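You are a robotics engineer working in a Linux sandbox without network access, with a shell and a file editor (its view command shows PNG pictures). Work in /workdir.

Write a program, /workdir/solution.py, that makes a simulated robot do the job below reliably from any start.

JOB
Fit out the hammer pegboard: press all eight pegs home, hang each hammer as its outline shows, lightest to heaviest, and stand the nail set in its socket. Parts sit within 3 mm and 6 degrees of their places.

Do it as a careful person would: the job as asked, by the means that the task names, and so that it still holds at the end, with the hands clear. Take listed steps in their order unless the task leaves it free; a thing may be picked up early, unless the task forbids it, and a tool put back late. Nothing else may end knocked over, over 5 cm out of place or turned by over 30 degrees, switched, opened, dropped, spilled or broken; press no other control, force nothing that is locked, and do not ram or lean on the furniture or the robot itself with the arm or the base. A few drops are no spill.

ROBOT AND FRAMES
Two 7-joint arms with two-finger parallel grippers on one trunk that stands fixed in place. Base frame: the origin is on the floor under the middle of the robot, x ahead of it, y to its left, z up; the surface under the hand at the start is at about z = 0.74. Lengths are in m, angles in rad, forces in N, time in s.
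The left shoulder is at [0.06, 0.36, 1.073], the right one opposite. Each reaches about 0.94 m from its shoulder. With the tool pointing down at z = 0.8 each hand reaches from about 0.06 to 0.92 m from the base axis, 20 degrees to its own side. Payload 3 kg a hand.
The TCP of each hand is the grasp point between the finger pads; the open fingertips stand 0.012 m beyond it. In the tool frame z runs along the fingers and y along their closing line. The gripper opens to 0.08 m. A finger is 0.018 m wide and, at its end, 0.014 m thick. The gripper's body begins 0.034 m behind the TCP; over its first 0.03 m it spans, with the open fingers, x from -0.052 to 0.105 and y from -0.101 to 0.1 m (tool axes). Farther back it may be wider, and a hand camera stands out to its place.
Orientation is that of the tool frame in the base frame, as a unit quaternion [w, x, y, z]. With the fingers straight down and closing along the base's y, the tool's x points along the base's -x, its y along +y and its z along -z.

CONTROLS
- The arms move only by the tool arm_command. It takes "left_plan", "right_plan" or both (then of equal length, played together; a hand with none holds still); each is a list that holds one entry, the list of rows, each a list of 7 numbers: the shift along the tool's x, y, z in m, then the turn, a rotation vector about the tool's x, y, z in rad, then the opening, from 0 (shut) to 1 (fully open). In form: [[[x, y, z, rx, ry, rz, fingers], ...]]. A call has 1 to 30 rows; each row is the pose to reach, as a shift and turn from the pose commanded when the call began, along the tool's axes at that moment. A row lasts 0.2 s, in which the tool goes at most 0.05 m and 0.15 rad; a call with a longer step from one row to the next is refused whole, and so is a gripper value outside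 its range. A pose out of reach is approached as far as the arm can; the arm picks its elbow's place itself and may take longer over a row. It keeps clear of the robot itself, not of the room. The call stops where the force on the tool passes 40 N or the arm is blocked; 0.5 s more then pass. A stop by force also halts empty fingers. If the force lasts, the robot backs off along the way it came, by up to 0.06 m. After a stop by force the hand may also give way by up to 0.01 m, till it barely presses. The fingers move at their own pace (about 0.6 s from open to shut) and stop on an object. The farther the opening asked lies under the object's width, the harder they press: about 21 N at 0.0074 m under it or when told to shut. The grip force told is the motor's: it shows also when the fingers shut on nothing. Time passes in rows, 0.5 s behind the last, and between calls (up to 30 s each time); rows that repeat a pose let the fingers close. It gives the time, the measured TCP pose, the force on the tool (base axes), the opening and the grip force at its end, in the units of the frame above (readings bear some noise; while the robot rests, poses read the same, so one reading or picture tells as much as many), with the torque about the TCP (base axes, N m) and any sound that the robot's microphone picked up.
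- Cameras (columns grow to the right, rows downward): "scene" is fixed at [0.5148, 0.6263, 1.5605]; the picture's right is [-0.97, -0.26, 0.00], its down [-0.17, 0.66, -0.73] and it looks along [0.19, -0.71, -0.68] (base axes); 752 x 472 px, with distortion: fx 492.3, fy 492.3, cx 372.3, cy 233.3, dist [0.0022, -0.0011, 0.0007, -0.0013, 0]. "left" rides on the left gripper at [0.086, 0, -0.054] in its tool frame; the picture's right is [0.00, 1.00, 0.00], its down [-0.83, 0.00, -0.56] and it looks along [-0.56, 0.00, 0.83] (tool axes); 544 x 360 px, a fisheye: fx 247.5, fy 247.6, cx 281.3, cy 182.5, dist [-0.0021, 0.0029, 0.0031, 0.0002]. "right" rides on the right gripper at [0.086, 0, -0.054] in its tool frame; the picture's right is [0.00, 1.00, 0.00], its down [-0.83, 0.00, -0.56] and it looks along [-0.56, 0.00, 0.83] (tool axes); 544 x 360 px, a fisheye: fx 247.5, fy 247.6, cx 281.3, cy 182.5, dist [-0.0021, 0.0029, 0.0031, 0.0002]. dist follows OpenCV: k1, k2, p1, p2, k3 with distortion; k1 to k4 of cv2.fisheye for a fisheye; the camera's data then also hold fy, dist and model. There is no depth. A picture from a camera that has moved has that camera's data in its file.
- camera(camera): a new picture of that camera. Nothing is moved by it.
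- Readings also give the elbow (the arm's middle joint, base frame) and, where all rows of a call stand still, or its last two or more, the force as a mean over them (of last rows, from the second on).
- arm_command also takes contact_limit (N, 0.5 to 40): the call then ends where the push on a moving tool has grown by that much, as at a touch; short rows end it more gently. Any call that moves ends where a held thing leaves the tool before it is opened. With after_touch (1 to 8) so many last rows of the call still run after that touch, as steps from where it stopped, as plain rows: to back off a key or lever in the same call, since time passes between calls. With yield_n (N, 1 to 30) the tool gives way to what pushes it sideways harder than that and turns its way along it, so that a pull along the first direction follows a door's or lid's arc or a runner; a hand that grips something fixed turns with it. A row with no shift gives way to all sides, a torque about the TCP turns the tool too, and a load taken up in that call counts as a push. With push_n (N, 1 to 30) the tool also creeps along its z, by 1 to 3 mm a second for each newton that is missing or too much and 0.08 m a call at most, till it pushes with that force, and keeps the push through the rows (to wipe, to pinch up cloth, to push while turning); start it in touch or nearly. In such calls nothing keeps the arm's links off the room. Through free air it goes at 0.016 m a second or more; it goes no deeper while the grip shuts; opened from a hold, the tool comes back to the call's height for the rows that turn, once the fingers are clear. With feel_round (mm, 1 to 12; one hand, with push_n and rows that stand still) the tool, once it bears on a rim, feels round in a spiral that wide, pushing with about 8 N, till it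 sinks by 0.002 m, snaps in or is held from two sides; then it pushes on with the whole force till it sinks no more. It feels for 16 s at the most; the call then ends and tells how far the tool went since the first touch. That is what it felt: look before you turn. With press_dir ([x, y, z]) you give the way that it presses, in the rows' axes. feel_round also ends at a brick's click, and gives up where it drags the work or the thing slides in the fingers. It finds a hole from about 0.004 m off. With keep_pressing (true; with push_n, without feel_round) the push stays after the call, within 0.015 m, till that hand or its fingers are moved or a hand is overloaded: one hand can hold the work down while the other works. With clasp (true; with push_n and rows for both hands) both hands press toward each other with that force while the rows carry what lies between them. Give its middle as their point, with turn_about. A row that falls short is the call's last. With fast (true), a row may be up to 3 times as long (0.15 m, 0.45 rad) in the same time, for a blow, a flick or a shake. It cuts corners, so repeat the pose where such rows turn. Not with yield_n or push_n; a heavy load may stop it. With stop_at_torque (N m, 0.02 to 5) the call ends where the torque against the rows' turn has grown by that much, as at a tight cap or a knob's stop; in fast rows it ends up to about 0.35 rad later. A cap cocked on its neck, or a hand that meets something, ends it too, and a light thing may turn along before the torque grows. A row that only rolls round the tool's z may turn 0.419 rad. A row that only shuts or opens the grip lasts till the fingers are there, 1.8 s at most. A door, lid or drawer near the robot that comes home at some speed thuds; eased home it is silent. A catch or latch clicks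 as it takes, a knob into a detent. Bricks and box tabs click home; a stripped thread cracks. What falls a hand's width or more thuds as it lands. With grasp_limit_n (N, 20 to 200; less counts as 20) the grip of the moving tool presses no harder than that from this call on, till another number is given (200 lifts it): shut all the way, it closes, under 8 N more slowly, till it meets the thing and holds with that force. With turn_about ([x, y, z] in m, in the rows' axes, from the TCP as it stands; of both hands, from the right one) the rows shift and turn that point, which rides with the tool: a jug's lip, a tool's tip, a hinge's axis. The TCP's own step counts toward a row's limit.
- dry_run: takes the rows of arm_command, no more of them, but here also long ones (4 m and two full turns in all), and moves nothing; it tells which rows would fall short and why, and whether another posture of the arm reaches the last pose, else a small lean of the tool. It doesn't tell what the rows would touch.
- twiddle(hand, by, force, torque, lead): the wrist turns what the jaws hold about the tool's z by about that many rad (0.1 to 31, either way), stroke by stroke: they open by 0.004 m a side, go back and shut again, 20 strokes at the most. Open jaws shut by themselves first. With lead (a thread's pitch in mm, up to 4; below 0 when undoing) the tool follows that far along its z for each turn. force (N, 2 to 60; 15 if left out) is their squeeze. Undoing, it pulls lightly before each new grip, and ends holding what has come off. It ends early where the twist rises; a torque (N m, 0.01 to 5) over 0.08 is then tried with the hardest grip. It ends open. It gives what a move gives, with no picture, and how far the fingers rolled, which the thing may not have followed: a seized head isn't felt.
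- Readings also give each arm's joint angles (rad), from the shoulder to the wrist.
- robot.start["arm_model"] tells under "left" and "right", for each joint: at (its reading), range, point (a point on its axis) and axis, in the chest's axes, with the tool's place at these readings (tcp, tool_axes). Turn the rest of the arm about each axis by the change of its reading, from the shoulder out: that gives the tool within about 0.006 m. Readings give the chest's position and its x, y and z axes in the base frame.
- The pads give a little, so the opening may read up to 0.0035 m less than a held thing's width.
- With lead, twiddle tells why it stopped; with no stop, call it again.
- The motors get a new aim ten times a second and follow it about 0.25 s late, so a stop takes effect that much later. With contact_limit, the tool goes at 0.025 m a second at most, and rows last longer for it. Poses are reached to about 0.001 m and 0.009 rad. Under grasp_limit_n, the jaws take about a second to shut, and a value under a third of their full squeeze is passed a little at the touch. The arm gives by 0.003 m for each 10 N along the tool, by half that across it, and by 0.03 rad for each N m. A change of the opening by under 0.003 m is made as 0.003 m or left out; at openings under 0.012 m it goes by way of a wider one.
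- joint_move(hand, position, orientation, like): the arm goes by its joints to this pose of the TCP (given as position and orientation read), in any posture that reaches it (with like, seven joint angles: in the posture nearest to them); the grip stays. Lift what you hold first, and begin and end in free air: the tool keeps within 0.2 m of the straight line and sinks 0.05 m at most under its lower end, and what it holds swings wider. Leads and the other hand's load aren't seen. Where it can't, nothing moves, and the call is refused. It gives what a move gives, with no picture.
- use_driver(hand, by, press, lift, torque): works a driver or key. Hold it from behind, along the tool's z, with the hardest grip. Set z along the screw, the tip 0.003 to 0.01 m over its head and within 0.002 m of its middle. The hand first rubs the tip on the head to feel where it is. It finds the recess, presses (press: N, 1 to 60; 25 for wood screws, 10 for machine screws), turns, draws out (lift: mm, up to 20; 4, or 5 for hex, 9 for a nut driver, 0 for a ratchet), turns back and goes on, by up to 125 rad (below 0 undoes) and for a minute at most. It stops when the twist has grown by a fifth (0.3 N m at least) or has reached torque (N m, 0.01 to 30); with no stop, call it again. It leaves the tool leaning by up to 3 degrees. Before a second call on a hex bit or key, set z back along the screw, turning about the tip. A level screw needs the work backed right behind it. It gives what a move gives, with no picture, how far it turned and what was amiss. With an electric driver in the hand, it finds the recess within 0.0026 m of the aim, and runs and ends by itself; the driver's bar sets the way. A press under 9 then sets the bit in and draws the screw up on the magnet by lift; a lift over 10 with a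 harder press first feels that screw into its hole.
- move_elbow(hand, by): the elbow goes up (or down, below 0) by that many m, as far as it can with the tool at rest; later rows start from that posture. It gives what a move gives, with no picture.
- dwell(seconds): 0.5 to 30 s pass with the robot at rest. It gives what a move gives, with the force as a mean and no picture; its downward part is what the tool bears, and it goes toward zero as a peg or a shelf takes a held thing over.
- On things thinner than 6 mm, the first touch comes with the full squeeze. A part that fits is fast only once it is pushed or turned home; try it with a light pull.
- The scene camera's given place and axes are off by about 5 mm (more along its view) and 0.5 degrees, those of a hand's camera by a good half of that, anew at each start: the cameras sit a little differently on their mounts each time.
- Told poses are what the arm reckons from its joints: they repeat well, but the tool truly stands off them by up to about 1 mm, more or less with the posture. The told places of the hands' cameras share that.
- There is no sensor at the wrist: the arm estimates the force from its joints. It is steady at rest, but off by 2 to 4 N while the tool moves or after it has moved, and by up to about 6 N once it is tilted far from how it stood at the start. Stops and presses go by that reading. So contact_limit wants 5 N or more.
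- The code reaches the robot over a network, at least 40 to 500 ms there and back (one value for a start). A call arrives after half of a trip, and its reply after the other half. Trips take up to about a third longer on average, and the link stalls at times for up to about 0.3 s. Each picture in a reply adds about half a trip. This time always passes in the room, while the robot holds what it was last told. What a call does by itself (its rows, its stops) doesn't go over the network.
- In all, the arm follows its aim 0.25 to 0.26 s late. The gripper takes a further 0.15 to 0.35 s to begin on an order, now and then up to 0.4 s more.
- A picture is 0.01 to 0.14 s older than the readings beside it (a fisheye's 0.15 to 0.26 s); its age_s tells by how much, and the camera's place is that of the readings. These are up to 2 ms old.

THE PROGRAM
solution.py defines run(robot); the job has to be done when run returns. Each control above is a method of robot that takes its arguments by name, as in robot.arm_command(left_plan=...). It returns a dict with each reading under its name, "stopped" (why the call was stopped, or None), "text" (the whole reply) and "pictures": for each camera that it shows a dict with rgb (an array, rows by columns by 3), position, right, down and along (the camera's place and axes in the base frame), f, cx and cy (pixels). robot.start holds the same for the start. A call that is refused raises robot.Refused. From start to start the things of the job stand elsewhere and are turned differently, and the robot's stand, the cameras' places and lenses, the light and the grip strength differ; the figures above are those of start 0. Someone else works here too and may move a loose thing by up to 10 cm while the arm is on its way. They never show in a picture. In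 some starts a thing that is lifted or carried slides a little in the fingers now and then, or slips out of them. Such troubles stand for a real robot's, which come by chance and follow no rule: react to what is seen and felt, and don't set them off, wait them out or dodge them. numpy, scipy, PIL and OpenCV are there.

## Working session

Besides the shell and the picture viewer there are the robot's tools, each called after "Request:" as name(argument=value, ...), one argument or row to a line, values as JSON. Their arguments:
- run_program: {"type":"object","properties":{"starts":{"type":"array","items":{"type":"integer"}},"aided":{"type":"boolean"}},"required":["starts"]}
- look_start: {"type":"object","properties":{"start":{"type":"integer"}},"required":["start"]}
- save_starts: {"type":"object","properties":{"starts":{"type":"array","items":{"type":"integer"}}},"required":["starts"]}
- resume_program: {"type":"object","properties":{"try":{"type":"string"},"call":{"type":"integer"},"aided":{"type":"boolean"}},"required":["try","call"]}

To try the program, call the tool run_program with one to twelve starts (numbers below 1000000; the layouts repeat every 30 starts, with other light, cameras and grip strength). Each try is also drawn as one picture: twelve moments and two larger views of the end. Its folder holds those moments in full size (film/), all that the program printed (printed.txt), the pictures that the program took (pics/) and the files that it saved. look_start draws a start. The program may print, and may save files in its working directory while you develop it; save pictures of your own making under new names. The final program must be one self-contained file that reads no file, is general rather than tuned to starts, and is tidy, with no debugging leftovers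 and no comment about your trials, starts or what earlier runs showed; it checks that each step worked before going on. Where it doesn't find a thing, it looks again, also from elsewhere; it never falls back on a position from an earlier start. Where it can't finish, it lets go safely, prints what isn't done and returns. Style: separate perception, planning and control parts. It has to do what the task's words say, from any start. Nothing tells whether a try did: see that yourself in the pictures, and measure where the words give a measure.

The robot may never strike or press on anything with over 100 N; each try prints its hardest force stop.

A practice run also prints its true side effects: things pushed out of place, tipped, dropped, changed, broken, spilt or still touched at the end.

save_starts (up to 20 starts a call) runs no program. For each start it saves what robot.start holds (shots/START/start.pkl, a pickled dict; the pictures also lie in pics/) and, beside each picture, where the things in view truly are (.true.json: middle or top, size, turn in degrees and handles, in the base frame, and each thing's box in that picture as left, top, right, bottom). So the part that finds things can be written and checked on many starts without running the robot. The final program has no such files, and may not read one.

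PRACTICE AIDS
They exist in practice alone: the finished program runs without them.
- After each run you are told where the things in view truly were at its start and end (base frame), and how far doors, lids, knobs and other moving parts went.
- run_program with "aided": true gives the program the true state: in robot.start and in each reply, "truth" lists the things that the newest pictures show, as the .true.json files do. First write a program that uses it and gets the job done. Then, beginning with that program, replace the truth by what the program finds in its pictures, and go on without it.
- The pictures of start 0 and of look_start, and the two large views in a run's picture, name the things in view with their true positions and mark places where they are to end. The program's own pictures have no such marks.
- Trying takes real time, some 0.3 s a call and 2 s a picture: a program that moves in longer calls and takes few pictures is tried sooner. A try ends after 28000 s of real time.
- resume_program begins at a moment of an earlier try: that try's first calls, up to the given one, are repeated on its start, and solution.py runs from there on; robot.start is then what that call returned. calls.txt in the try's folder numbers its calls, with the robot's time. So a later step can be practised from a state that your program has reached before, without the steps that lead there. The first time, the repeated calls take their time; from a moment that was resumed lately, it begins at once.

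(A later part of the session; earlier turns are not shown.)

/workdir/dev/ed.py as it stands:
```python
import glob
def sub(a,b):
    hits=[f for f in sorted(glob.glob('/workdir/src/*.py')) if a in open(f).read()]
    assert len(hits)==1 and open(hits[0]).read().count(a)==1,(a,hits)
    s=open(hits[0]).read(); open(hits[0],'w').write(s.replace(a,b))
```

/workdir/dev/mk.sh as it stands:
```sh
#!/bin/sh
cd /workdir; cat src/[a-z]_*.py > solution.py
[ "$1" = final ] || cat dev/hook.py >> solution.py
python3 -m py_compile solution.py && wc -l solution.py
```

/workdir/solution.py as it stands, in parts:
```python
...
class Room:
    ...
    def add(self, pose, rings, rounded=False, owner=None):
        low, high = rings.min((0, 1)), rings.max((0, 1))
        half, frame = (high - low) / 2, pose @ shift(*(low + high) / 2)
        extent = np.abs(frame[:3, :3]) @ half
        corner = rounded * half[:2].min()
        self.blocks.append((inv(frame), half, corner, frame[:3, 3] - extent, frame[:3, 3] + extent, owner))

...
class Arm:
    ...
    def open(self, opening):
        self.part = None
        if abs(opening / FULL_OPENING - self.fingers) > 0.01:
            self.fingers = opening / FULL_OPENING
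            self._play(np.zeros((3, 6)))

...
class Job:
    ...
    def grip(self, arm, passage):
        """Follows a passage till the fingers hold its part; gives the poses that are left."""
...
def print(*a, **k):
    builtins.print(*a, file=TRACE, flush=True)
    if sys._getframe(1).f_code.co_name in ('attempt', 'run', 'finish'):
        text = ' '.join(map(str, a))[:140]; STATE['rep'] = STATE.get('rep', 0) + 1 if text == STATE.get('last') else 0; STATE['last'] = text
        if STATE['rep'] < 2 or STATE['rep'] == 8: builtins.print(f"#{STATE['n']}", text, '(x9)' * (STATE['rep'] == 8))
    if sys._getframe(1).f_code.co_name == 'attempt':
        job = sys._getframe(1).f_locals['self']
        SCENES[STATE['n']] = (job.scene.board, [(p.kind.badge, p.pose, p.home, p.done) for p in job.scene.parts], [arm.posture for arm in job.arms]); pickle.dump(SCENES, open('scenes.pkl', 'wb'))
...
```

Request:
run_program(
  starts=[10,11,12,13,14,15],
  aided=true,
)

```text
start 10: the program ran to its end; ended at 1001 s after 512 calls; force stops 0; side effects: none; picture: runs/038_start10/film.png
truly, at the start (base frame, m): yellow tack hammer middle [0.724, -0.162, 0.748], turned -92.0 degrees; green curved claw hammer middle [0.705, -0.301, 0.751], turned -86.0 degrees; black straight claw hammer middle [0.693, 0.279, 0.752], turned -94.0 degrees; white cross peen hammer middle [0.666, 0.112, 0.753], turned -81.0 degrees; nail set middle [0.684, -0.384, 0.756], turned -90.0 degrees; hammer peg middle [0.622, 0.009, 0.782], turned -90.0 degrees; hammer peg middle [0.622, -0.039, 0.782], turned -90.0 degrees; hammer peg middle [0.664, 0.009, 0.782], turned -90.0 degrees; hammer peg middle [0.664, -0.039, 0.782], turned -90.0 degrees; hammer peg middle [0.706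, 0.009, 0.782], turned -90.0 degrees; hammer peg middle [0.706, -0.039, 0.782], turned -90.0 degrees; hammer peg middle [0.748, 0.009, 0.782], turned -90.0 degrees; hammer peg middle [0.748, -0.039, 0.782], turned -90.0 degrees
truly, at the end (base frame, m): yellow tack hammer middle [0.858, 0.188, 0.917], turned -92.0 degrees; green curved claw hammer middle [0.853, 0.071, 0.905], turned -90.0 degrees; black straight claw hammer middle [0.853, -0.072, 0.9], turned -90.0 degrees; white cross peen hammer middle [0.851, -0.194, 0.909], turned -89.0 degrees; nail set middle [0.839, -0.259, 0.877], turned -90.0 degrees; hammer peg middle [0.848, 0.164, 1.008], turned 90.0 degrees; hammer peg middle [0.848, 0.206, 1.007], turned -90.0 degrees; hammer peg middle [0.848, 0.095, 1.006], turned 90.0 degrees; hammer peg middle [0.848, 0.048, 1.001], turned 89.0 degrees; hammer peg middle [0.848, -0.044, 1.0], turned 90.0 degrees; hammer peg middle [0.848, -0.093, 1.007], turned 30.0 degrees; hammer peg middle [0.848, -0.215, 0.991], turned -88.0 degrees; hammer peg middle [0.848, -0.169, 0.991], turned -90.0 degrees
#240 lay yellow 
#294 lay green 
#314 DROP green [-126.   24.  218.]
#317 8 oz curved claw hammer: it slipped out of the fingers 
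#324 slide green pin
#346 lay green 
#360 8 oz curved claw hammer: things lie otherwise than they did 
#396 DROP black [-47. 288.  93.]
#399 12 oz straight claw hammer: it slipped out of the fingers 
#512 Done: the pegs, the hammers and the nail set are home. 
#512 calls 512 t 1000.7 cpu 98.675261201

start 11: the program ran to its end; ended at 901 s after 471 calls; force stops 0; side effects: none; picture: runs/038_start11/film.png
truly, at the start (base frame, m): yellow tack hammer middle [0.666, -0.24, 0.748], turned -82.0 degrees; green curved claw hammer middle [0.696, -0.397, 0.751], turned -83.0 degrees; black straight claw hammer middle [0.688, 0.172, 0.752], turned -84.0 degrees; white cross peen hammer middle [0.749, 0.015, 0.753], turned -81.0 degrees; nail set middle [0.684, -0.484, 0.756], turned -90.0 degrees; hammer peg middle [0.622, -0.091, 0.782], turned -90.0 degrees; hammer peg middle [0.622, -0.139, 0.782], turned -90.0 degrees; hammer peg middle [0.664, -0.091, 0.782], turned -90.0 degrees; hammer peg middle [0.664, -0.139, 0.782], turned -90.0 degrees; hammer peg middle [0.706, -0.091, 0.782], turned -90.0 degrees; hammer peg middle [0.706, -0.139, 0.782], turned -90.0 degrees; hammer peg middle [0.748, -0.091, 0.782], turned -90.0 degrees; hammer peg middle [0.748, -0.139, 0.782], turned -90.0 degrees
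truly, at the end (base frame, m): yellow tack hammer middle [0.856, 0.089, 0.917], turned -90.0 degrees; green curved claw hammer middle [0.853, -0.029, 0.905], turned -91.0 degrees; black straight claw hammer middle [0.853, -0.171, 0.901], turned -90.0 degrees; white cross peen hammer middle [0.851, -0.294, 0.909], turned -89.0 degrees; nail set middle [0.84, -0.358, 0.877], turned -89.0 degrees; hammer peg middle [0.848, -0.005, 1.006], turned 92.0 degrees; hammer peg middle [0.848, -0.052, 1.001], turned 90.0 degrees; hammer peg middle [0.848, 0.106, 1.008], turned 90.0 degrees; hammer peg middle [0.848, 0.064, 1.008], turned 99.0 degrees; hammer peg middle [0.848, -0.193, 1.007], turned 45.0 degrees; hammer peg middle [0.848, -0.144, 1.001], turned 90.0 degrees; hammer peg middle [0.848, -0.269, 0.991], turned -90.0 degrees; hammer peg middle [0.848, -0.315, 0.991], turned -88.0 degrees
#227 DROP yellow [ -90. -114.   89.]
#230 4 oz tack hammer: it slipped out of the fingers 
#311 lay black 
#336 DROP black [-144.  -49.  265.]
#339 12 oz straight claw hammer: it slipped out of the fingers 
#364 lay black 
#375 12 oz straight claw hammer: it didn't show in the hand as it should 
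#471 Done: the pegs, the hammers and the nail set are home. 
#471 calls 471 t 900.8 cpu 83.029960587

start 12: the program ran to its end; ended at 932 s after 473 calls; force stops 0; side effects: none; picture: runs/038_start12/film.png
truly, at the start (base frame, m): yellow tack hammer middle [0.705, -0.185, 0.748], turned -95.0 degrees; green curved claw hammer middle [0.691, -0.331, 0.751], turned -101.0 degrees; black straight claw hammer middle [0.672, 0.223, 0.752], turned -83.0 degrees; white cross peen hammer middle [0.698, 0.059, 0.753], turned -101.0 degrees; nail set middle [0.684, -0.434, 0.756], turned -90.0 degrees; hammer peg middle [0.622, -0.041, 0.782], turned -90.0 degrees; hammer peg middle [0.622, -0.089, 0.782], turned -90.0 degrees; hammer peg middle [0.664, -0.041, 0.782], turned -90.0 degrees; hammer peg middle [0.664, -0.089, 0.782], turned -90.0 degrees; hammer peg middle [0.706, -0.041, 0.782], turned -90.0 degrees; hammer peg middle [0.706, -0.089, 0.782], turned -90.0 degrees; hammer peg middle [0.748, -0.041, 0.782], turned -90.0 degrees; hammer peg middle [0.748, -0.089, 0.782], turned -90.0 degrees
truly, at the end (base frame, m): yellow tack hammer middle [0.856, 0.138, 0.917], turned -90.0 degrees; green curved claw hammer middle [0.852, 0.021, 0.905], turned -91.0 degrees; black straight claw hammer middle [0.853, -0.12, 0.901], turned -90.0 degrees; white cross peen hammer middle [0.85, -0.244, 0.909], turned -89.0 degrees; nail set middle [0.839, -0.31, 0.877], turned -89.0 degrees; hammer peg middle [0.848, 0.156, 1.008], turned 90.0 degrees; hammer peg middle [0.848, 0.114, 1.008], turned 95.0 degrees; hammer peg middle [0.848, 0.045, 1.006], turned 88.0 degrees; hammer peg middle [0.848, -0.001, 1.001], turned 90.0 degrees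; hammer peg middle [0.848, -0.093, 1.001], turned 87.0 degrees; hammer peg middle [0.848, -0.142, 1.007], turned 91.0 degrees; hammer peg middle [0.848, -0.265, 0.991], turned -88.0 degrees; hammer peg middle [0.848, -0.219, 0.991], turned -90.0 degrees
#236 lay yellow 
#292 DROP green [-114. -174.  209.]
#295 8 oz curved claw hammer: it slipped out of the fingers 
#346 lay black 
#396 DROP white [-53. 102.  96.]
#399 16 oz cross peen hammer: it slipped out of the fingers 
#473 Done: the pegs, the hammers and the nail set are home. 
#473 calls 473 t 932.3 cpu 71.050005502

start 13: the program ran to its end; ended at 902 s after 437 calls; force stops 0; side effects: none; picture: runs/038_start13/film.png
truly, at the start (base frame, m): yellow tack hammer middle [0.652, -0.156, 0.748], turned -96.0 degrees; green curved claw hammer middle [0.695, -0.276, 0.751], turned -92.0 degrees; black straight claw hammer middle [0.718, 0.285, 0.752], turned -87.0 degrees; white cross peen hammer middle [0.684, 0.109, 0.753], turned -73.0 degrees; nail set middle [0.684, -0.384, 0.756], turned -90.0 degrees; hammer peg middle [0.622, 0.009, 0.782], turned -90.0 degrees; hammer peg middle [0.622, -0.039, 0.782], turned -90.0 degrees; hammer peg middle [0.664, 0.009, 0.782], turned -90.0 degrees; hammer peg middle [0.664, -0.039, 0.782], turned -90.0 degrees; hammer peg middle [0.706, 0.009, 0.782], turned -90.0 degrees; hammer peg middle [0.706, -0.039, 0.782], turned -90.0 degrees; hammer peg middle [0.748, 0.009, 0.782], turned -90.0 degrees; hammer peg middle [0.748, -0.039, 0.782], turned -90.0 degrees
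truly, at the end (base frame, m): yellow tack hammer middle [0.856, 0.189, 0.917], turned -90.0 degrees; green curved claw hammer middle [0.853, 0.071, 0.905], turned -90.0 degrees; black straight claw hammer middle [0.853, -0.071, 0.901], turned -90.0 degrees; white cross peen hammer middle [0.849, -0.194, 0.909], turned -90.0 degrees; nail set middle [0.84, -0.258, 0.877], turned -90.0 degrees; hammer peg middle [0.848, 0.164, 1.008], turned 90.0 degrees; hammer peg middle [0.848, 0.206, 1.008], turned -90.0 degrees; hammer peg middle [0.848, 0.095, 1.006], turned 90.0 degrees; hammer peg middle [0.848, 0.048, 1.001], turned 90.0 degrees; hammer peg middle [0.848, -0.044, 1.001], turned 90.0 degrees; hammer peg middle [0.848, -0.093, 1.007], turned 29.0 degrees; hammer peg middle [0.848, -0.215, 0.991], turned -87.0 degrees; hammer peg middle [0.848, -0.169, 0.991], turned -90.0 degrees
#276 DROP green [ -77. -265.  108.]
#279 8 oz curved claw hammer: it slipped out of the fingers 
#362 DROP white [-123.   -2.  236.]
#365 16 oz cross peen hammer: it slipped out of the fingers 
#437 Done: the pegs, the hammers and the nail set are home. 
#437 calls 437 t 901.6 cpu 53.169750692

start 14: the program ran to its end; ended at 950 s after 496 calls; force stops 0; side effects: none; picture: runs/038_start14/film.png
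truly, at the start (base frame, m): yellow tack hammer middle [0.74, -0.148, 0.748], turned -90.0 degrees; green curved claw hammer middle [0.696, -0.299, 0.751], turned -84.0 degrees; black straight claw hammer middle [0.671, 0.246, 0.752], turned -91.0 degrees; white cross peen hammer middle [0.687, 0.097, 0.753], turned -99.0 degrees; nail set middle [0.684, -0.384, 0.756], turned -90.0 degrees; hammer peg middle [0.622, 0.009, 0.782], turned -90.0 degrees; hammer peg middle [0.622, -0.039, 0.782], turned -90.0 degrees; hammer peg middle [0.664, 0.009, 0.782], turned -90.0 degrees; hammer peg middle [0.664, -0.039, 0.782], turned -90.0 degrees; hammer peg middle [0.706, 0.009, 0.782], turned -90.0 degrees; hammer peg middle [0.706, -0.039, 0.782], turned -90.0 degrees; hammer peg middle [0.748, 0.009, 0.782], turned -90.0 degrees; hammer peg middle [0.748, -0.039, 0.782], turned -90.0 degrees
truly, at the end (base frame, m): yellow tack hammer middle [0.856, 0.188, 0.917], turned -90.0 degrees; green curved claw hammer middle [0.854, 0.071, 0.904], turned -90.0 degrees; black straight claw hammer middle [0.854, -0.071, 0.901], turned -89.0 degrees; white cross peen hammer middle [0.851, -0.194, 0.909], turned -89.0 degrees; nail set middle [0.839, -0.258, 0.877], turned -89.0 degrees; hammer peg middle [0.848, 0.164, 1.008], turned 90.0 degrees; hammer peg middle [0.848, 0.206, 1.008], turned -90.0 degrees; hammer peg middle [0.848, 0.095, 1.006], turned 90.0 degrees; hammer peg middle [0.848, 0.048, 1.001], turned 89.0 degrees; hammer peg middle [0.848, -0.044, 1.001], turned 90.0 degrees; hammer peg middle [0.848, -0.093, 1.007], turned 29.0 degrees; hammer peg middle [0.848, -0.215, 0.991], turned -88.0 degrees; hammer peg middle [0.848, -0.169, 0.991], turned -90.0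 degrees
#244 lay yellow 
#268 DROP yellow [-128.   75.  204.]
#271 4 oz tack hammer: it slipped out of the fingers 
#280 4 oz tack hammer: things lie otherwise than they did 
#288 lay yellow 
#370 DROP black [-103.  158.  198.]
#373 12 oz straight claw hammer: it slipped out of the fingers 
#380 slide black pin
#458 nail set: things lie otherwise than they did 
#496 Done: the pegs, the hammers and the nail set are home. 
#496 calls 496 t 949.8 cpu 90.520805702

start 15: the program ran to its end; ended at 940 s after 484 calls; force stops 0; side effects: none; picture: runs/038_start15/film.png
truly, at the start (base frame, m): yellow tack hammer middle [0.722, -0.228, 0.748], turned -95.0 degrees; green curved claw hammer middle [0.734, -0.378, 0.751], turned -83.0 degrees; black straight claw hammer middle [0.733, 0.171, 0.752], turned -91.0 degrees; white cross peen hammer middle [0.728, 0.008, 0.753], turned -72.0 degrees; nail set middle [0.734, -0.484, 0.756], turned -90.0 degrees; hammer peg middle [0.672, -0.091, 0.782], turned -90.0 degrees; hammer peg middle [0.672, -0.139, 0.782], turned -90.0 degrees; hammer peg middle [0.714, -0.091, 0.782], turned -90.0 degrees; hammer peg middle [0.714, -0.139, 0.782], turned -90.0 degrees; hammer peg middle [0.756, -0.091, 0.782], turned -90.0 degrees; hammer peg middle [0.756, -0.139, 0.782], turned -90.0 degrees; hammer peg middle [0.798, -0.091, 0.782], turned -90.0 degrees; hammer peg middle [0.798, -0.139, 0.782], turned -90.0 degrees
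truly, at the end (base frame, m): yellow tack hammer middle [0.906, 0.088, 0.917], turned -90.0 degrees; green curved claw hammer middle [0.904, -0.03, 0.905], turned -91.0 degrees; black straight claw hammer middle [0.903, -0.171, 0.901], turned -90.0 degrees; white cross peen hammer middle [0.899, -0.294, 0.909], turned -89.0 degrees; nail set middle [0.889, -0.359, 0.877], turned -91.0 degrees; hammer peg middle [0.898, 0.106, 1.008], turned 89.0 degrees; hammer peg middle [0.898, 0.064, 1.008], turned -19.0 degrees; hammer peg middle [0.898, -0.005, 1.006], turned 89.0 degrees; hammer peg middle [0.898, -0.051, 1.002], turned 91.0 degrees; hammer peg middle [0.898, -0.192, 1.007], turned 91.0 degrees; hammer peg middle [0.898, -0.143, 1.001], turned 90.0 degrees; hammer peg middle [0.898, -0.269, 0.991], turned -90.0 degrees; hammer peg middle [0.898, -0.315, 0.991], turned -88.0 degrees
#243 lay yellow 
#299 DROP green [-105. -162.  188.]
#302 8 oz curved claw hammer: it slipped out of the fingers 
#356 lay black 
#406 DROP white [-98.  70. 160.]
#409 16 oz cross peen hammer: it slipped out of the fingers 
#484 Done: the pegs, the hammers and the nail set are home. 
#484 calls 484 t 940.2 cpu 62.147950381
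```

```bash
cd /workdir && cat src/[a-z]_*.py dev/hook.py dev/x_nail.py > solution.py; python3 -m py_compile solution.py
```

```text
(no output)
```

Request:
run_program(
  starts=[5,8,16,19],
  aided=true,
)

```text
start 5: the program ran to its end; ended at 1524 s after 713 calls; force stops 0; side effects: none; picture: runs/039_start5/film.png
truly, at the start (base frame, m): yellow tack hammer middle [0.704, -0.148, 0.748], turned -97.0 degrees; green curved claw hammer middle [0.717, -0.276, 0.751], turned -94.0 degrees; black straight claw hammer middle [0.668, 0.284, 0.752], turned -84.0 degrees; white cross peen hammer middle [0.703, 0.137, 0.753], turned -98.0 degrees; nail set middle [0.684, -0.384, 0.756], turned -90.0 degrees; hammer peg middle [0.622, 0.009, 0.782], turned -90.0 degrees; hammer peg middle [0.622, -0.039, 0.782], turned -90.0 degrees; hammer peg middle [0.664, 0.009, 0.782], turned -90.0 degrees; hammer peg middle [0.664, -0.039, 0.782], turned -90.0 degrees; hammer peg middle [0.706, 0.009, 0.782], turned -90.0 degrees; hammer peg middle [0.706, -0.039, 0.782], turned -90.0 degrees; hammer peg middle [0.748, 0.009, 0.782], turned -90.0 degrees; hammer peg middle [0.748, -0.039, 0.782], turned -90.0 degrees
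truly, at the end (base frame, m): yellow tack hammer middle [0.856, 0.189, 0.917], turned -90.0 degrees; green curved claw hammer middle [0.854, 0.071, 0.905], turned -90.0 degrees; black straight claw hammer middle [0.855, -0.071, 0.9], turned -89.0 degrees; white cross peen hammer middle [0.852, -0.194, 0.909], turned -90.0 degrees; nail set middle [0.839, -0.259, 0.877], turned 90.0 degrees; hammer peg middle [0.848, 0.164, 1.008], turned 90.0 degrees; hammer peg middle [0.848, 0.206, 1.008], turned -90.0 degrees; hammer peg middle [0.848, 0.095, 1.006], turned 90.0 degrees; hammer peg middle [0.848, 0.048, 1.001], turned 89.0 degrees; hammer peg middle [0.848, -0.044, 1.0], turned 90.0 degrees; hammer peg middle [0.848, -0.093, 1.007], turned 6.0 degrees; hammer peg middle [0.848, -0.215, 0.991], turned -89.0 degrees; hammer peg middle [0.848, -0.169, 0.991], turned -90.0 degrees
lay drag | #400 drop at [-116. -280.  211.]
lay | #450 drop at [-133. -370.   31.]
 | #468 drop at [-131. -334.  122.]
 | #501 drop at [-131. -371.   63.]
#512 nail set: things lie otherwise than they did 
 | #523 drop at [-131. -370.   57.]
lay | #577 drop at [-132. -327.  129.]
#595 nail set: things lie otherwise than they did 
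pin_ drag | #629 drop at [-133. -358.   94.]
pin_ | #664 drop at [-132. -370.   89.]
#713 Done: the pegs, the hammers and the nail set are home. 

#713 calls 713 t 1524.3 cpu 157.283447956

start 8: the program ran to its end; ended at 1153 s after 587 calls; force stops 0; side effects: none; picture: runs/039_start8/film.png
truly, at the start (base frame, m): yellow tack hammer middle [0.664, -0.158, 0.748], turned -80.0 degrees; green curved claw hammer middle [0.717, -0.298, 0.751], turned -97.0 degrees; black straight claw hammer middle [0.714, 0.261, 0.752], turned -90.0 degrees; white cross peen hammer middle [0.658, 0.111, 0.753], turned -92.0 degrees; nail set middle [0.684, -0.384, 0.756], turned -90.0 degrees; hammer peg middle [0.622, 0.009, 0.782], turned -90.0 degrees; hammer peg middle [0.622, -0.039, 0.782], turned -90.0 degrees; hammer peg middle [0.664, 0.009, 0.782], turned -90.0 degrees; hammer peg middle [0.664, -0.039, 0.782], turned -90.0 degrees; hammer peg middle [0.706, 0.009, 0.782], turned -90.0 degrees; hammer peg middle [0.706, -0.039, 0.782], turned -90.0 degrees; hammer peg middle [0.748, 0.009, 0.782], turned -90.0 degrees; hammer peg middle [0.748, -0.039, 0.782], turned -90.0 degrees
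truly, at the end (base frame, m): yellow tack hammer middle [0.855, 0.19, 0.917], turned -91.0 degrees; green curved claw hammer middle [0.853, 0.071, 0.905], turned -90.0 degrees; black straight claw hammer middle [0.853, -0.071, 0.901], turned -90.0 degrees; white cross peen hammer middle [0.851, -0.194, 0.909], turned -90.0 degrees; nail set middle [0.888, -0.409, 0.745], turned 97.0 degrees; hammer peg middle [0.848, 0.164, 1.008], turned 90.0 degrees; hammer peg middle [0.848, 0.206, 1.008], turned -90.0 degrees; hammer peg middle [0.848, 0.095, 1.006], turned 90.0 degrees; hammer peg middle [0.848, 0.048, 1.001], turned 90.0 degrees; hammer peg middle [0.848, -0.044, 1.001], turned 90.0 degrees; hammer peg middle [0.848, -0.093, 1.007], turned 4.0 degrees; hammer peg middle [0.848, -0.215, 0.991], turned -88.0 degrees; hammer peg middle [0.848, -0.169, 0.991], turned -90.0 degrees
 | #365 drop at [-133. -368.   97.]
pin_ | #404 drop at [-133. -370.   32.]
 | #432 drop at [-132. -369.   75.]
 | #452 drop at [-115. -306.  186.]
 | #487 drop at [-133. -368.   89.]
 | #512 drop at [-133. -326.  127.]
#522 nail set: no grasp takes it home 
#527 nail set: no grasp takes it home 
#558 nail set: no grasp takes it home (x9)
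#587 Not done: nail set. 

#587 calls 587 t 1152.7 cpu 188.476051762

start 16: the program ran to its end; ended at 1281 s after 684 calls; force stops 0; side effects: none; picture: runs/039_start16/film.png
truly, at the start (base frame, m): yellow tack hammer middle [0.758, -0.036, 0.748], turned -87.0 degrees; green curved claw hammer middle [0.753, -0.182, 0.751], turned -82.0 degrees; black straight claw hammer middle [0.744, 0.344, 0.752], turned -90.0 degrees; white cross peen hammer middle [0.731, 0.2, 0.753], turned -85.0 degrees; nail set middle [0.734, -0.284, 0.756], turned -90.0 degrees; hammer peg middle [0.672, 0.109, 0.782], turned -90.0 degrees; hammer peg middle [0.672, 0.061, 0.782], turned -90.0 degrees; hammer peg middle [0.714, 0.109, 0.782], turned -90.0 degrees; hammer peg middle [0.714, 0.061, 0.782], turned -90.0 degrees; hammer peg middle [0.756, 0.109, 0.782], turned -90.0 degrees; hammer peg middle [0.756, 0.061, 0.782], turned -90.0 degrees; hammer peg middle [0.798, 0.109, 0.782], turned -90.0 degrees; hammer peg middle [0.798, 0.061, 0.782], turned -90.0 degrees
truly, at the end (base frame, m): yellow tack hammer middle [0.905, 0.288, 0.917], turned -90.0 degrees; green curved claw hammer middle [0.903, 0.171, 0.904], turned -91.0 degrees; black straight claw hammer middle [0.903, 0.029, 0.901], turned -90.0 degrees; white cross peen hammer middle [0.9, -0.095, 0.909], turned -90.0 degrees; nail set middle [0.889, -0.159, 0.877], turned 90.0 degrees; hammer peg middle [0.898, -0.069, 0.991], turned 172.0 degrees; hammer peg middle [0.898, -0.115, 0.991], turned 91.0 degrees; hammer peg middle [0.898, 0.057, 1.001], turned -21.0 degrees; hammer peg middle [0.898, 0.008, 1.007], turned 92.0 degrees; hammer peg middle [0.898, 0.149, 1.001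], turned 90.0 degrees; hammer peg middle [0.898, 0.195, 1.005], turned -90.0 degrees; hammer peg middle [0.898, 0.264, 1.008], turned 90.0 degrees; hammer peg middle [0.898, 0.306, 1.008], turned -90.0 degrees
#235 4 oz tack hammer: things lie otherwise than they did 
lay lay | #409 drop at [-135. -368.   97.]
#426 nail set: things lie otherwise than they did 
 | #440 drop at [-134. -329.  125.]
 | #463 drop at [-130. -336.  116.]
#503 nail set: it slipped out of the fingers 
pin_ | #523 drop at [-134. -369.   46.]
 | #555 drop at [-135. -369.   89.]
#573 nail set: things lie otherwise than they did 
 | #588 drop at [-135. -368.   89.]
 | #606 drop at [-134. -359.   94.]
 | #623 drop at [-134. -369.   63.]
#643 nail set: things lie otherwise than they did 
#684 Done: the pegs, the hammers and the nail set are home. 

#684 calls 684 t 1281.3 cpu 154.802485724

start 19: the program ran to its end; ended at 1766 s after 813 calls; force stops 0; side effects: none; picture: runs/039_start19/film.png
truly, at the start (base frame, m): yellow tack hammer middle [0.724, -0.146, 0.748], turned -94.0 degrees; green curved claw hammer middle [0.719, -0.273, 0.751], turned -90.0 degrees; black straight claw hammer middle [0.68, 0.266, 0.752], turned -89.0 degrees; white cross peen hammer middle [0.69, 0.124, 0.753], turned -97.0 degrees; nail set middle [0.684, -0.384, 0.756], turned -90.0 degrees; hammer peg middle [0.622, 0.009, 0.782], turned -90.0 degrees; hammer peg middle [0.622, -0.039, 0.782], turned -90.0 degrees; hammer peg middle [0.664, 0.009, 0.782], turned -90.0 degrees; hammer peg middle [0.664, -0.039, 0.782], turned -90.0 degrees; hammer peg middle [0.706, 0.009, 0.782], turned -90.0 degrees; hammer peg middle [0.706, -0.039, 0.782], turned -90.0 degrees; hammer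 peg middle [0.748, 0.009, 0.782], turned -90.0 degrees; hammer peg middle [0.748, -0.039, 0.782], turned -90.0 degrees
truly, at the end (base frame, m): yellow tack hammer middle [0.856, 0.188, 0.917], turned -90.0 degrees; green curved claw hammer middle [0.854, 0.071, 0.905], turned -90.0 degrees; black straight claw hammer middle [0.853, -0.072, 0.9], turned -90.0 degrees; white cross peen hammer middle [0.85, -0.194, 0.909], turned -89.0 degrees; nail set middle [0.839, -0.259, 0.877], turned 0.0 degrees; hammer peg middle [0.848, 0.164, 1.008], turned 89.0 degrees; hammer peg middle [0.848, 0.206, 1.008], turned -90.0 degrees; hammer peg middle [0.848, 0.095, 1.006], turned 90.0 degrees; hammer peg middle [0.848, 0.048, 1.001], turned 89.0 degrees; hammer peg middle [0.848, -0.044, 1.0], turned 89.0 degrees; hammer peg middle [0.848, -0.093, 1.007], turned 22.0 degrees; hammer peg middle [0.848, -0.215, 0.991], turned -88.0 degrees; hammer peg middle [0.848, -0.169, 0.991], turned -90.0 degrees
lay drag | #400 drop at [-135. -318.  138.]
#418 nail set: things lie otherwise than they did 
#473 nail set: no grasp takes it home 
pin_ pin_ pin_ lay | #487 drop at [-133. -370.   62.]
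 | #507 drop at [-124. -316.  156.]
#542 nail set: things lie otherwise than they did 
pin_ lay | #574 drop at [-134. -370.   89.]
lay | #615 drop at [-134. -370.   35.]
#628 nail set: things lie otherwise than they did 
 | #644 drop at [-134. -349.  104.]
lay | #696 drop at [-134. -369.   72.]
drag lay | #753 drop at [-133. -370.   83.]
#813 Done: the pegs, the hammers and the nail set are home. 
pin_
#813 calls 813 t 1765.4 cpu 266.801655332
```

```bash
cd /workdir && dev/mk.sh final && python3 - <<'EOF'
import ast,re,collections
src=open('/workdir/solution.py').read(); t=ast.parse(src)
names=collections.Counter(re.findall(r'[A-Za-z_]\w*',src))
defs=set()
for n in ast.walk(t):
    if isinstance(n,(ast.FunctionDef,ast.ClassDef)): defs.add(n.name)
    elif isinstance(n,ast.Name) and isinstance(n.ctx,ast.Store): defs.add(n.id)
    elif isinstance(n,ast.Attribute) and isinstance(n.ctx,ast.Store): defs.add(n.attr)
    elif isinstance(n,ast.alias): defs.add(n.asname or n.name)
    elif isinstance(n,ast.arg): defs.add(n.arg)
print('once:',[d for d in defs if names[d]==1])
for f in ast.walk(t):
    if isinstance(f,ast.FunctionDef):
        st={n.id for n in ast.walk(f) if isinstance(n,ast.Name) and isinstance(n.ctx,ast.Store)}|{a.arg for a in f.args.args}
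        ld={n.id for n in ast.walk(f) if isinstance(n,ast.Name) and isinstance(n.ctx,ast.Load)}
        u=st-ld-{'_','self'}
        if u: print(f.name,'unused',u)
print(max(map(len,src.splitlines())))
EOF
grep -n "open(\|pickle\|truth\|print(\|trial\|start [0-9]\|TODO" solution.py | grep -v "arm.open\|def open"; sed -n '/^def pinching_holds/,/^def laying_passage/p' solution.py
```

```text
1965 solution.py
once: ['__post_init__']
120
1547:            print("Not done: the board was not found, so nothing was moved.")
1559:        print(f"Not done: {', '.join(undone)}." if undone else "Done: the pegs, the hammers and the nail set are home.")
1578:                print(f"{title}: {setback}")
def pinching_holds(part, board):
    """Yields tool poses that have a lying part between the fingers, each with an opening and a cost."""
    kind = part.kind
    spots = list(product((0.45, 0.57, 0.7, 0.85 if kind in HAMMERS else 0.77), (0, 0.4, 0.8)))
    if kind not in HAMMERS:
        spots += product((0.1, 0.3), (0, -0.4, -0.8))
    for (share, lean), over in product(spots, (False, True)):
        grasp = low_grasp(part, board, share * kind.length, lean, over)
        yield part.pose @ grasp, opening_for(kind, grasp), share + abs(lean)


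def pinning_holds(part, board):
    """Yields the same with the fingertips on top of the part: both of them, or one where the palm has no room."""
    kind, local = part.kind, inv(board) @ part.pose
    ways = [(0, roll, edge) for roll, edge in ((0, 0), (0, 6), (0, -6), (np.pi, 0))]
    ways += [(lean, 0, 9) for lean in (0.3, 0.55)] + [(lean, np.pi, 9) for lean in (0.4, 0.8, 0.92)]
    hands = [(0, 0), (FULL_OPENING, 47), (FULL_OPENING, -47)]
    for depth in np.array([0.1, 0.4, 0.7]) * kind.length:
        height = placed(local, kind.skin[abs(kind.skin[:, 2] + depth) < 9 * MM])[:, 2].max() + 2 * MM
        spot = board @ shift(*placed(local, (0, 0, -depth))[:2], height)
        for heading, (opening, finger), (lean, roll, edge) in product(np.linspace(-0.5, 0.5, 7) * np.pi, hands, ways):
            tip = shift(-edge * MM, finger * MM, -12 * MM)
            cost = 1 + lean + 0.03 * abs(edge) + 0.01 * abs(finger) + 0.2 * abs(heading) + 9 * abs(depth - kind.balance)
            yield spot @ turn(z=heading) @ turn(y=np.pi - lean) @ tip @ turn(z=roll), opening, cost


def useful_strokes(part, board, room, scraping):
    """Shifts along the top that take a part toward the bench's middle or to where the hand has room, with costs.

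    They are those that keep it clear of other things or, with scraping, those that don't.
    """
    kind, along = part.kind, np.arctan2(*part.pose[1::-1, 2])
    hands = np.array([placed(grasp, hand_points(opening_for(kind, grasp)))
                      for grasp, _ in carrying_grasps(part, board)[:3]])
    strokes = []
    for aside, length in product(np.arange(-3, 5) * np.pi / 4, (0.03, 0.05, 0.08)):
        stroke = length * turn(z=along + aside)[:3, 0]
        end = shift(*stroke) @ part.pose
        spots = placed(inv(board) @ [part.pose, end], [(0, 0, -kind.balance)])[:, 0, :2]
        before, after = norm(spots - np.clip(spots, *BENCH_MIDDLE))
        cramped = room.gaps(placed(end, hands), without=part).max() < 4 * MM
        if spots[1, 0] > min(spots[0, 0] - 5 * MM, SAFE_FROM_EDGE) and (after < before or not cramped):
            gap = room.gap_along([shift(*0.3 * stroke) @ part.pose, end], kind.skin, part)
            if scraping == (gap < Planner.LEAST_GAP):
                strokes.append((stroke, 30 * (after - before) + 5 * cramped + 8 * length - 200 * min(gap, 0)))
    return strokes


def sliding_passages(part, scene, scraping=False):
    """To a lying part, and on with it along the top. A peg would roll from under a finger if it went sideways."""
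    board, room = scene.board, Room(scene)
    strokes, passages = useful_strokes(part, board, room, scraping), []
    for grips, holds in ((True, pinching_holds(part, board)), (False, pinning_holds(part, board))):
        for tool, opening, cost in holds:
            hand, grasp = hand_points(opening), inv(part.pose) @ tool
            if room.gaps(placed(np.array([tool, backed(tool)]), hand), without=part).min() < Planner.LEAST_GAP:
                continue
            for stroke, extra in strokes:
                lengthwise = abs(stroke @ part.pose[:3, 2]) > 0.8 * norm(stroke)
                if lengthwise or part.kind is NAIL_SET or grips == (part.kind is PEG):
                    poses = [backed(tool), tool, shift(*stroke) @ tool]
                    passages.append(Passage(poses, opening, part, grasp, None, cost + extra, grips=grips))
    return sorted(passages, key=lambda passage: passage.cost)[:1500]


def laying_passage(part, pose, grasp, board, cost=0.0):
```

```bash
cd /workdir && python3 - <<'EOF'
exec(open('/workdir/dev/ed.py').read())
sub('''    """To a lying part, and on with it along the top. A peg would roll from under a finger if it went sideways."""
''','''    """To a lying part, and on with it along the top, the cheapest first.

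    Sideways, a peg has to be pinched, since it would roll, and a hammer pinned, since it would twist the grip.
    """
''')
EOF
dev/mk.sh final; rm -rf dev/src_040; cp -r src dev/src_040; cp solution.py dev/solution_040.py; md5sum solution.py; cat dev/sb.sh; cat dev/fin.py; python3 -c "print([76517+1021*k for k in range(12)])"
```

```text
1968 solution.py
3b05e45d26a8e5c55d6b70b16e70052c  solution.py
#!/bin/sh
# setbacks of runs
for d in /workdir/runs/$1*; do echo "== $d"; awk '/^  #/{n=$1} /^(peg [0-9]|[0-9]+ oz|nail set|last look|finding|clearing|Not done|Done|Traceback|calls)/{print n, $0} /LOST|FOUND|thud|passed its limit|left the/{if(n!="")print n, substr($0,1,170)}' $d/trace.txt | uniq -f1 -c | cut -c5-200; done
# final true poses from the text of run_program is not saved; summarise traces instead
import sys,glob,re
for d in sorted(glob.glob(f'/workdir/runs/{sys.argv[1]}*')):
    t=open(d+'/trace.txt').read()
    print(d.split('/')[-1], 'mis', re.findall(r'misplacement (\S+)',t)[8:], 'held', min(map(float,re.findall(r'fit_held \w+ s=(\S+)',t))), 'board', min(map(float,re.findall(r'fit_board s=(\S+)',t))))
[76517, 77538, 78559, 79580, 80601, 81622, 82643, 83664, 84685, 85706, 86727, 87748]
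```

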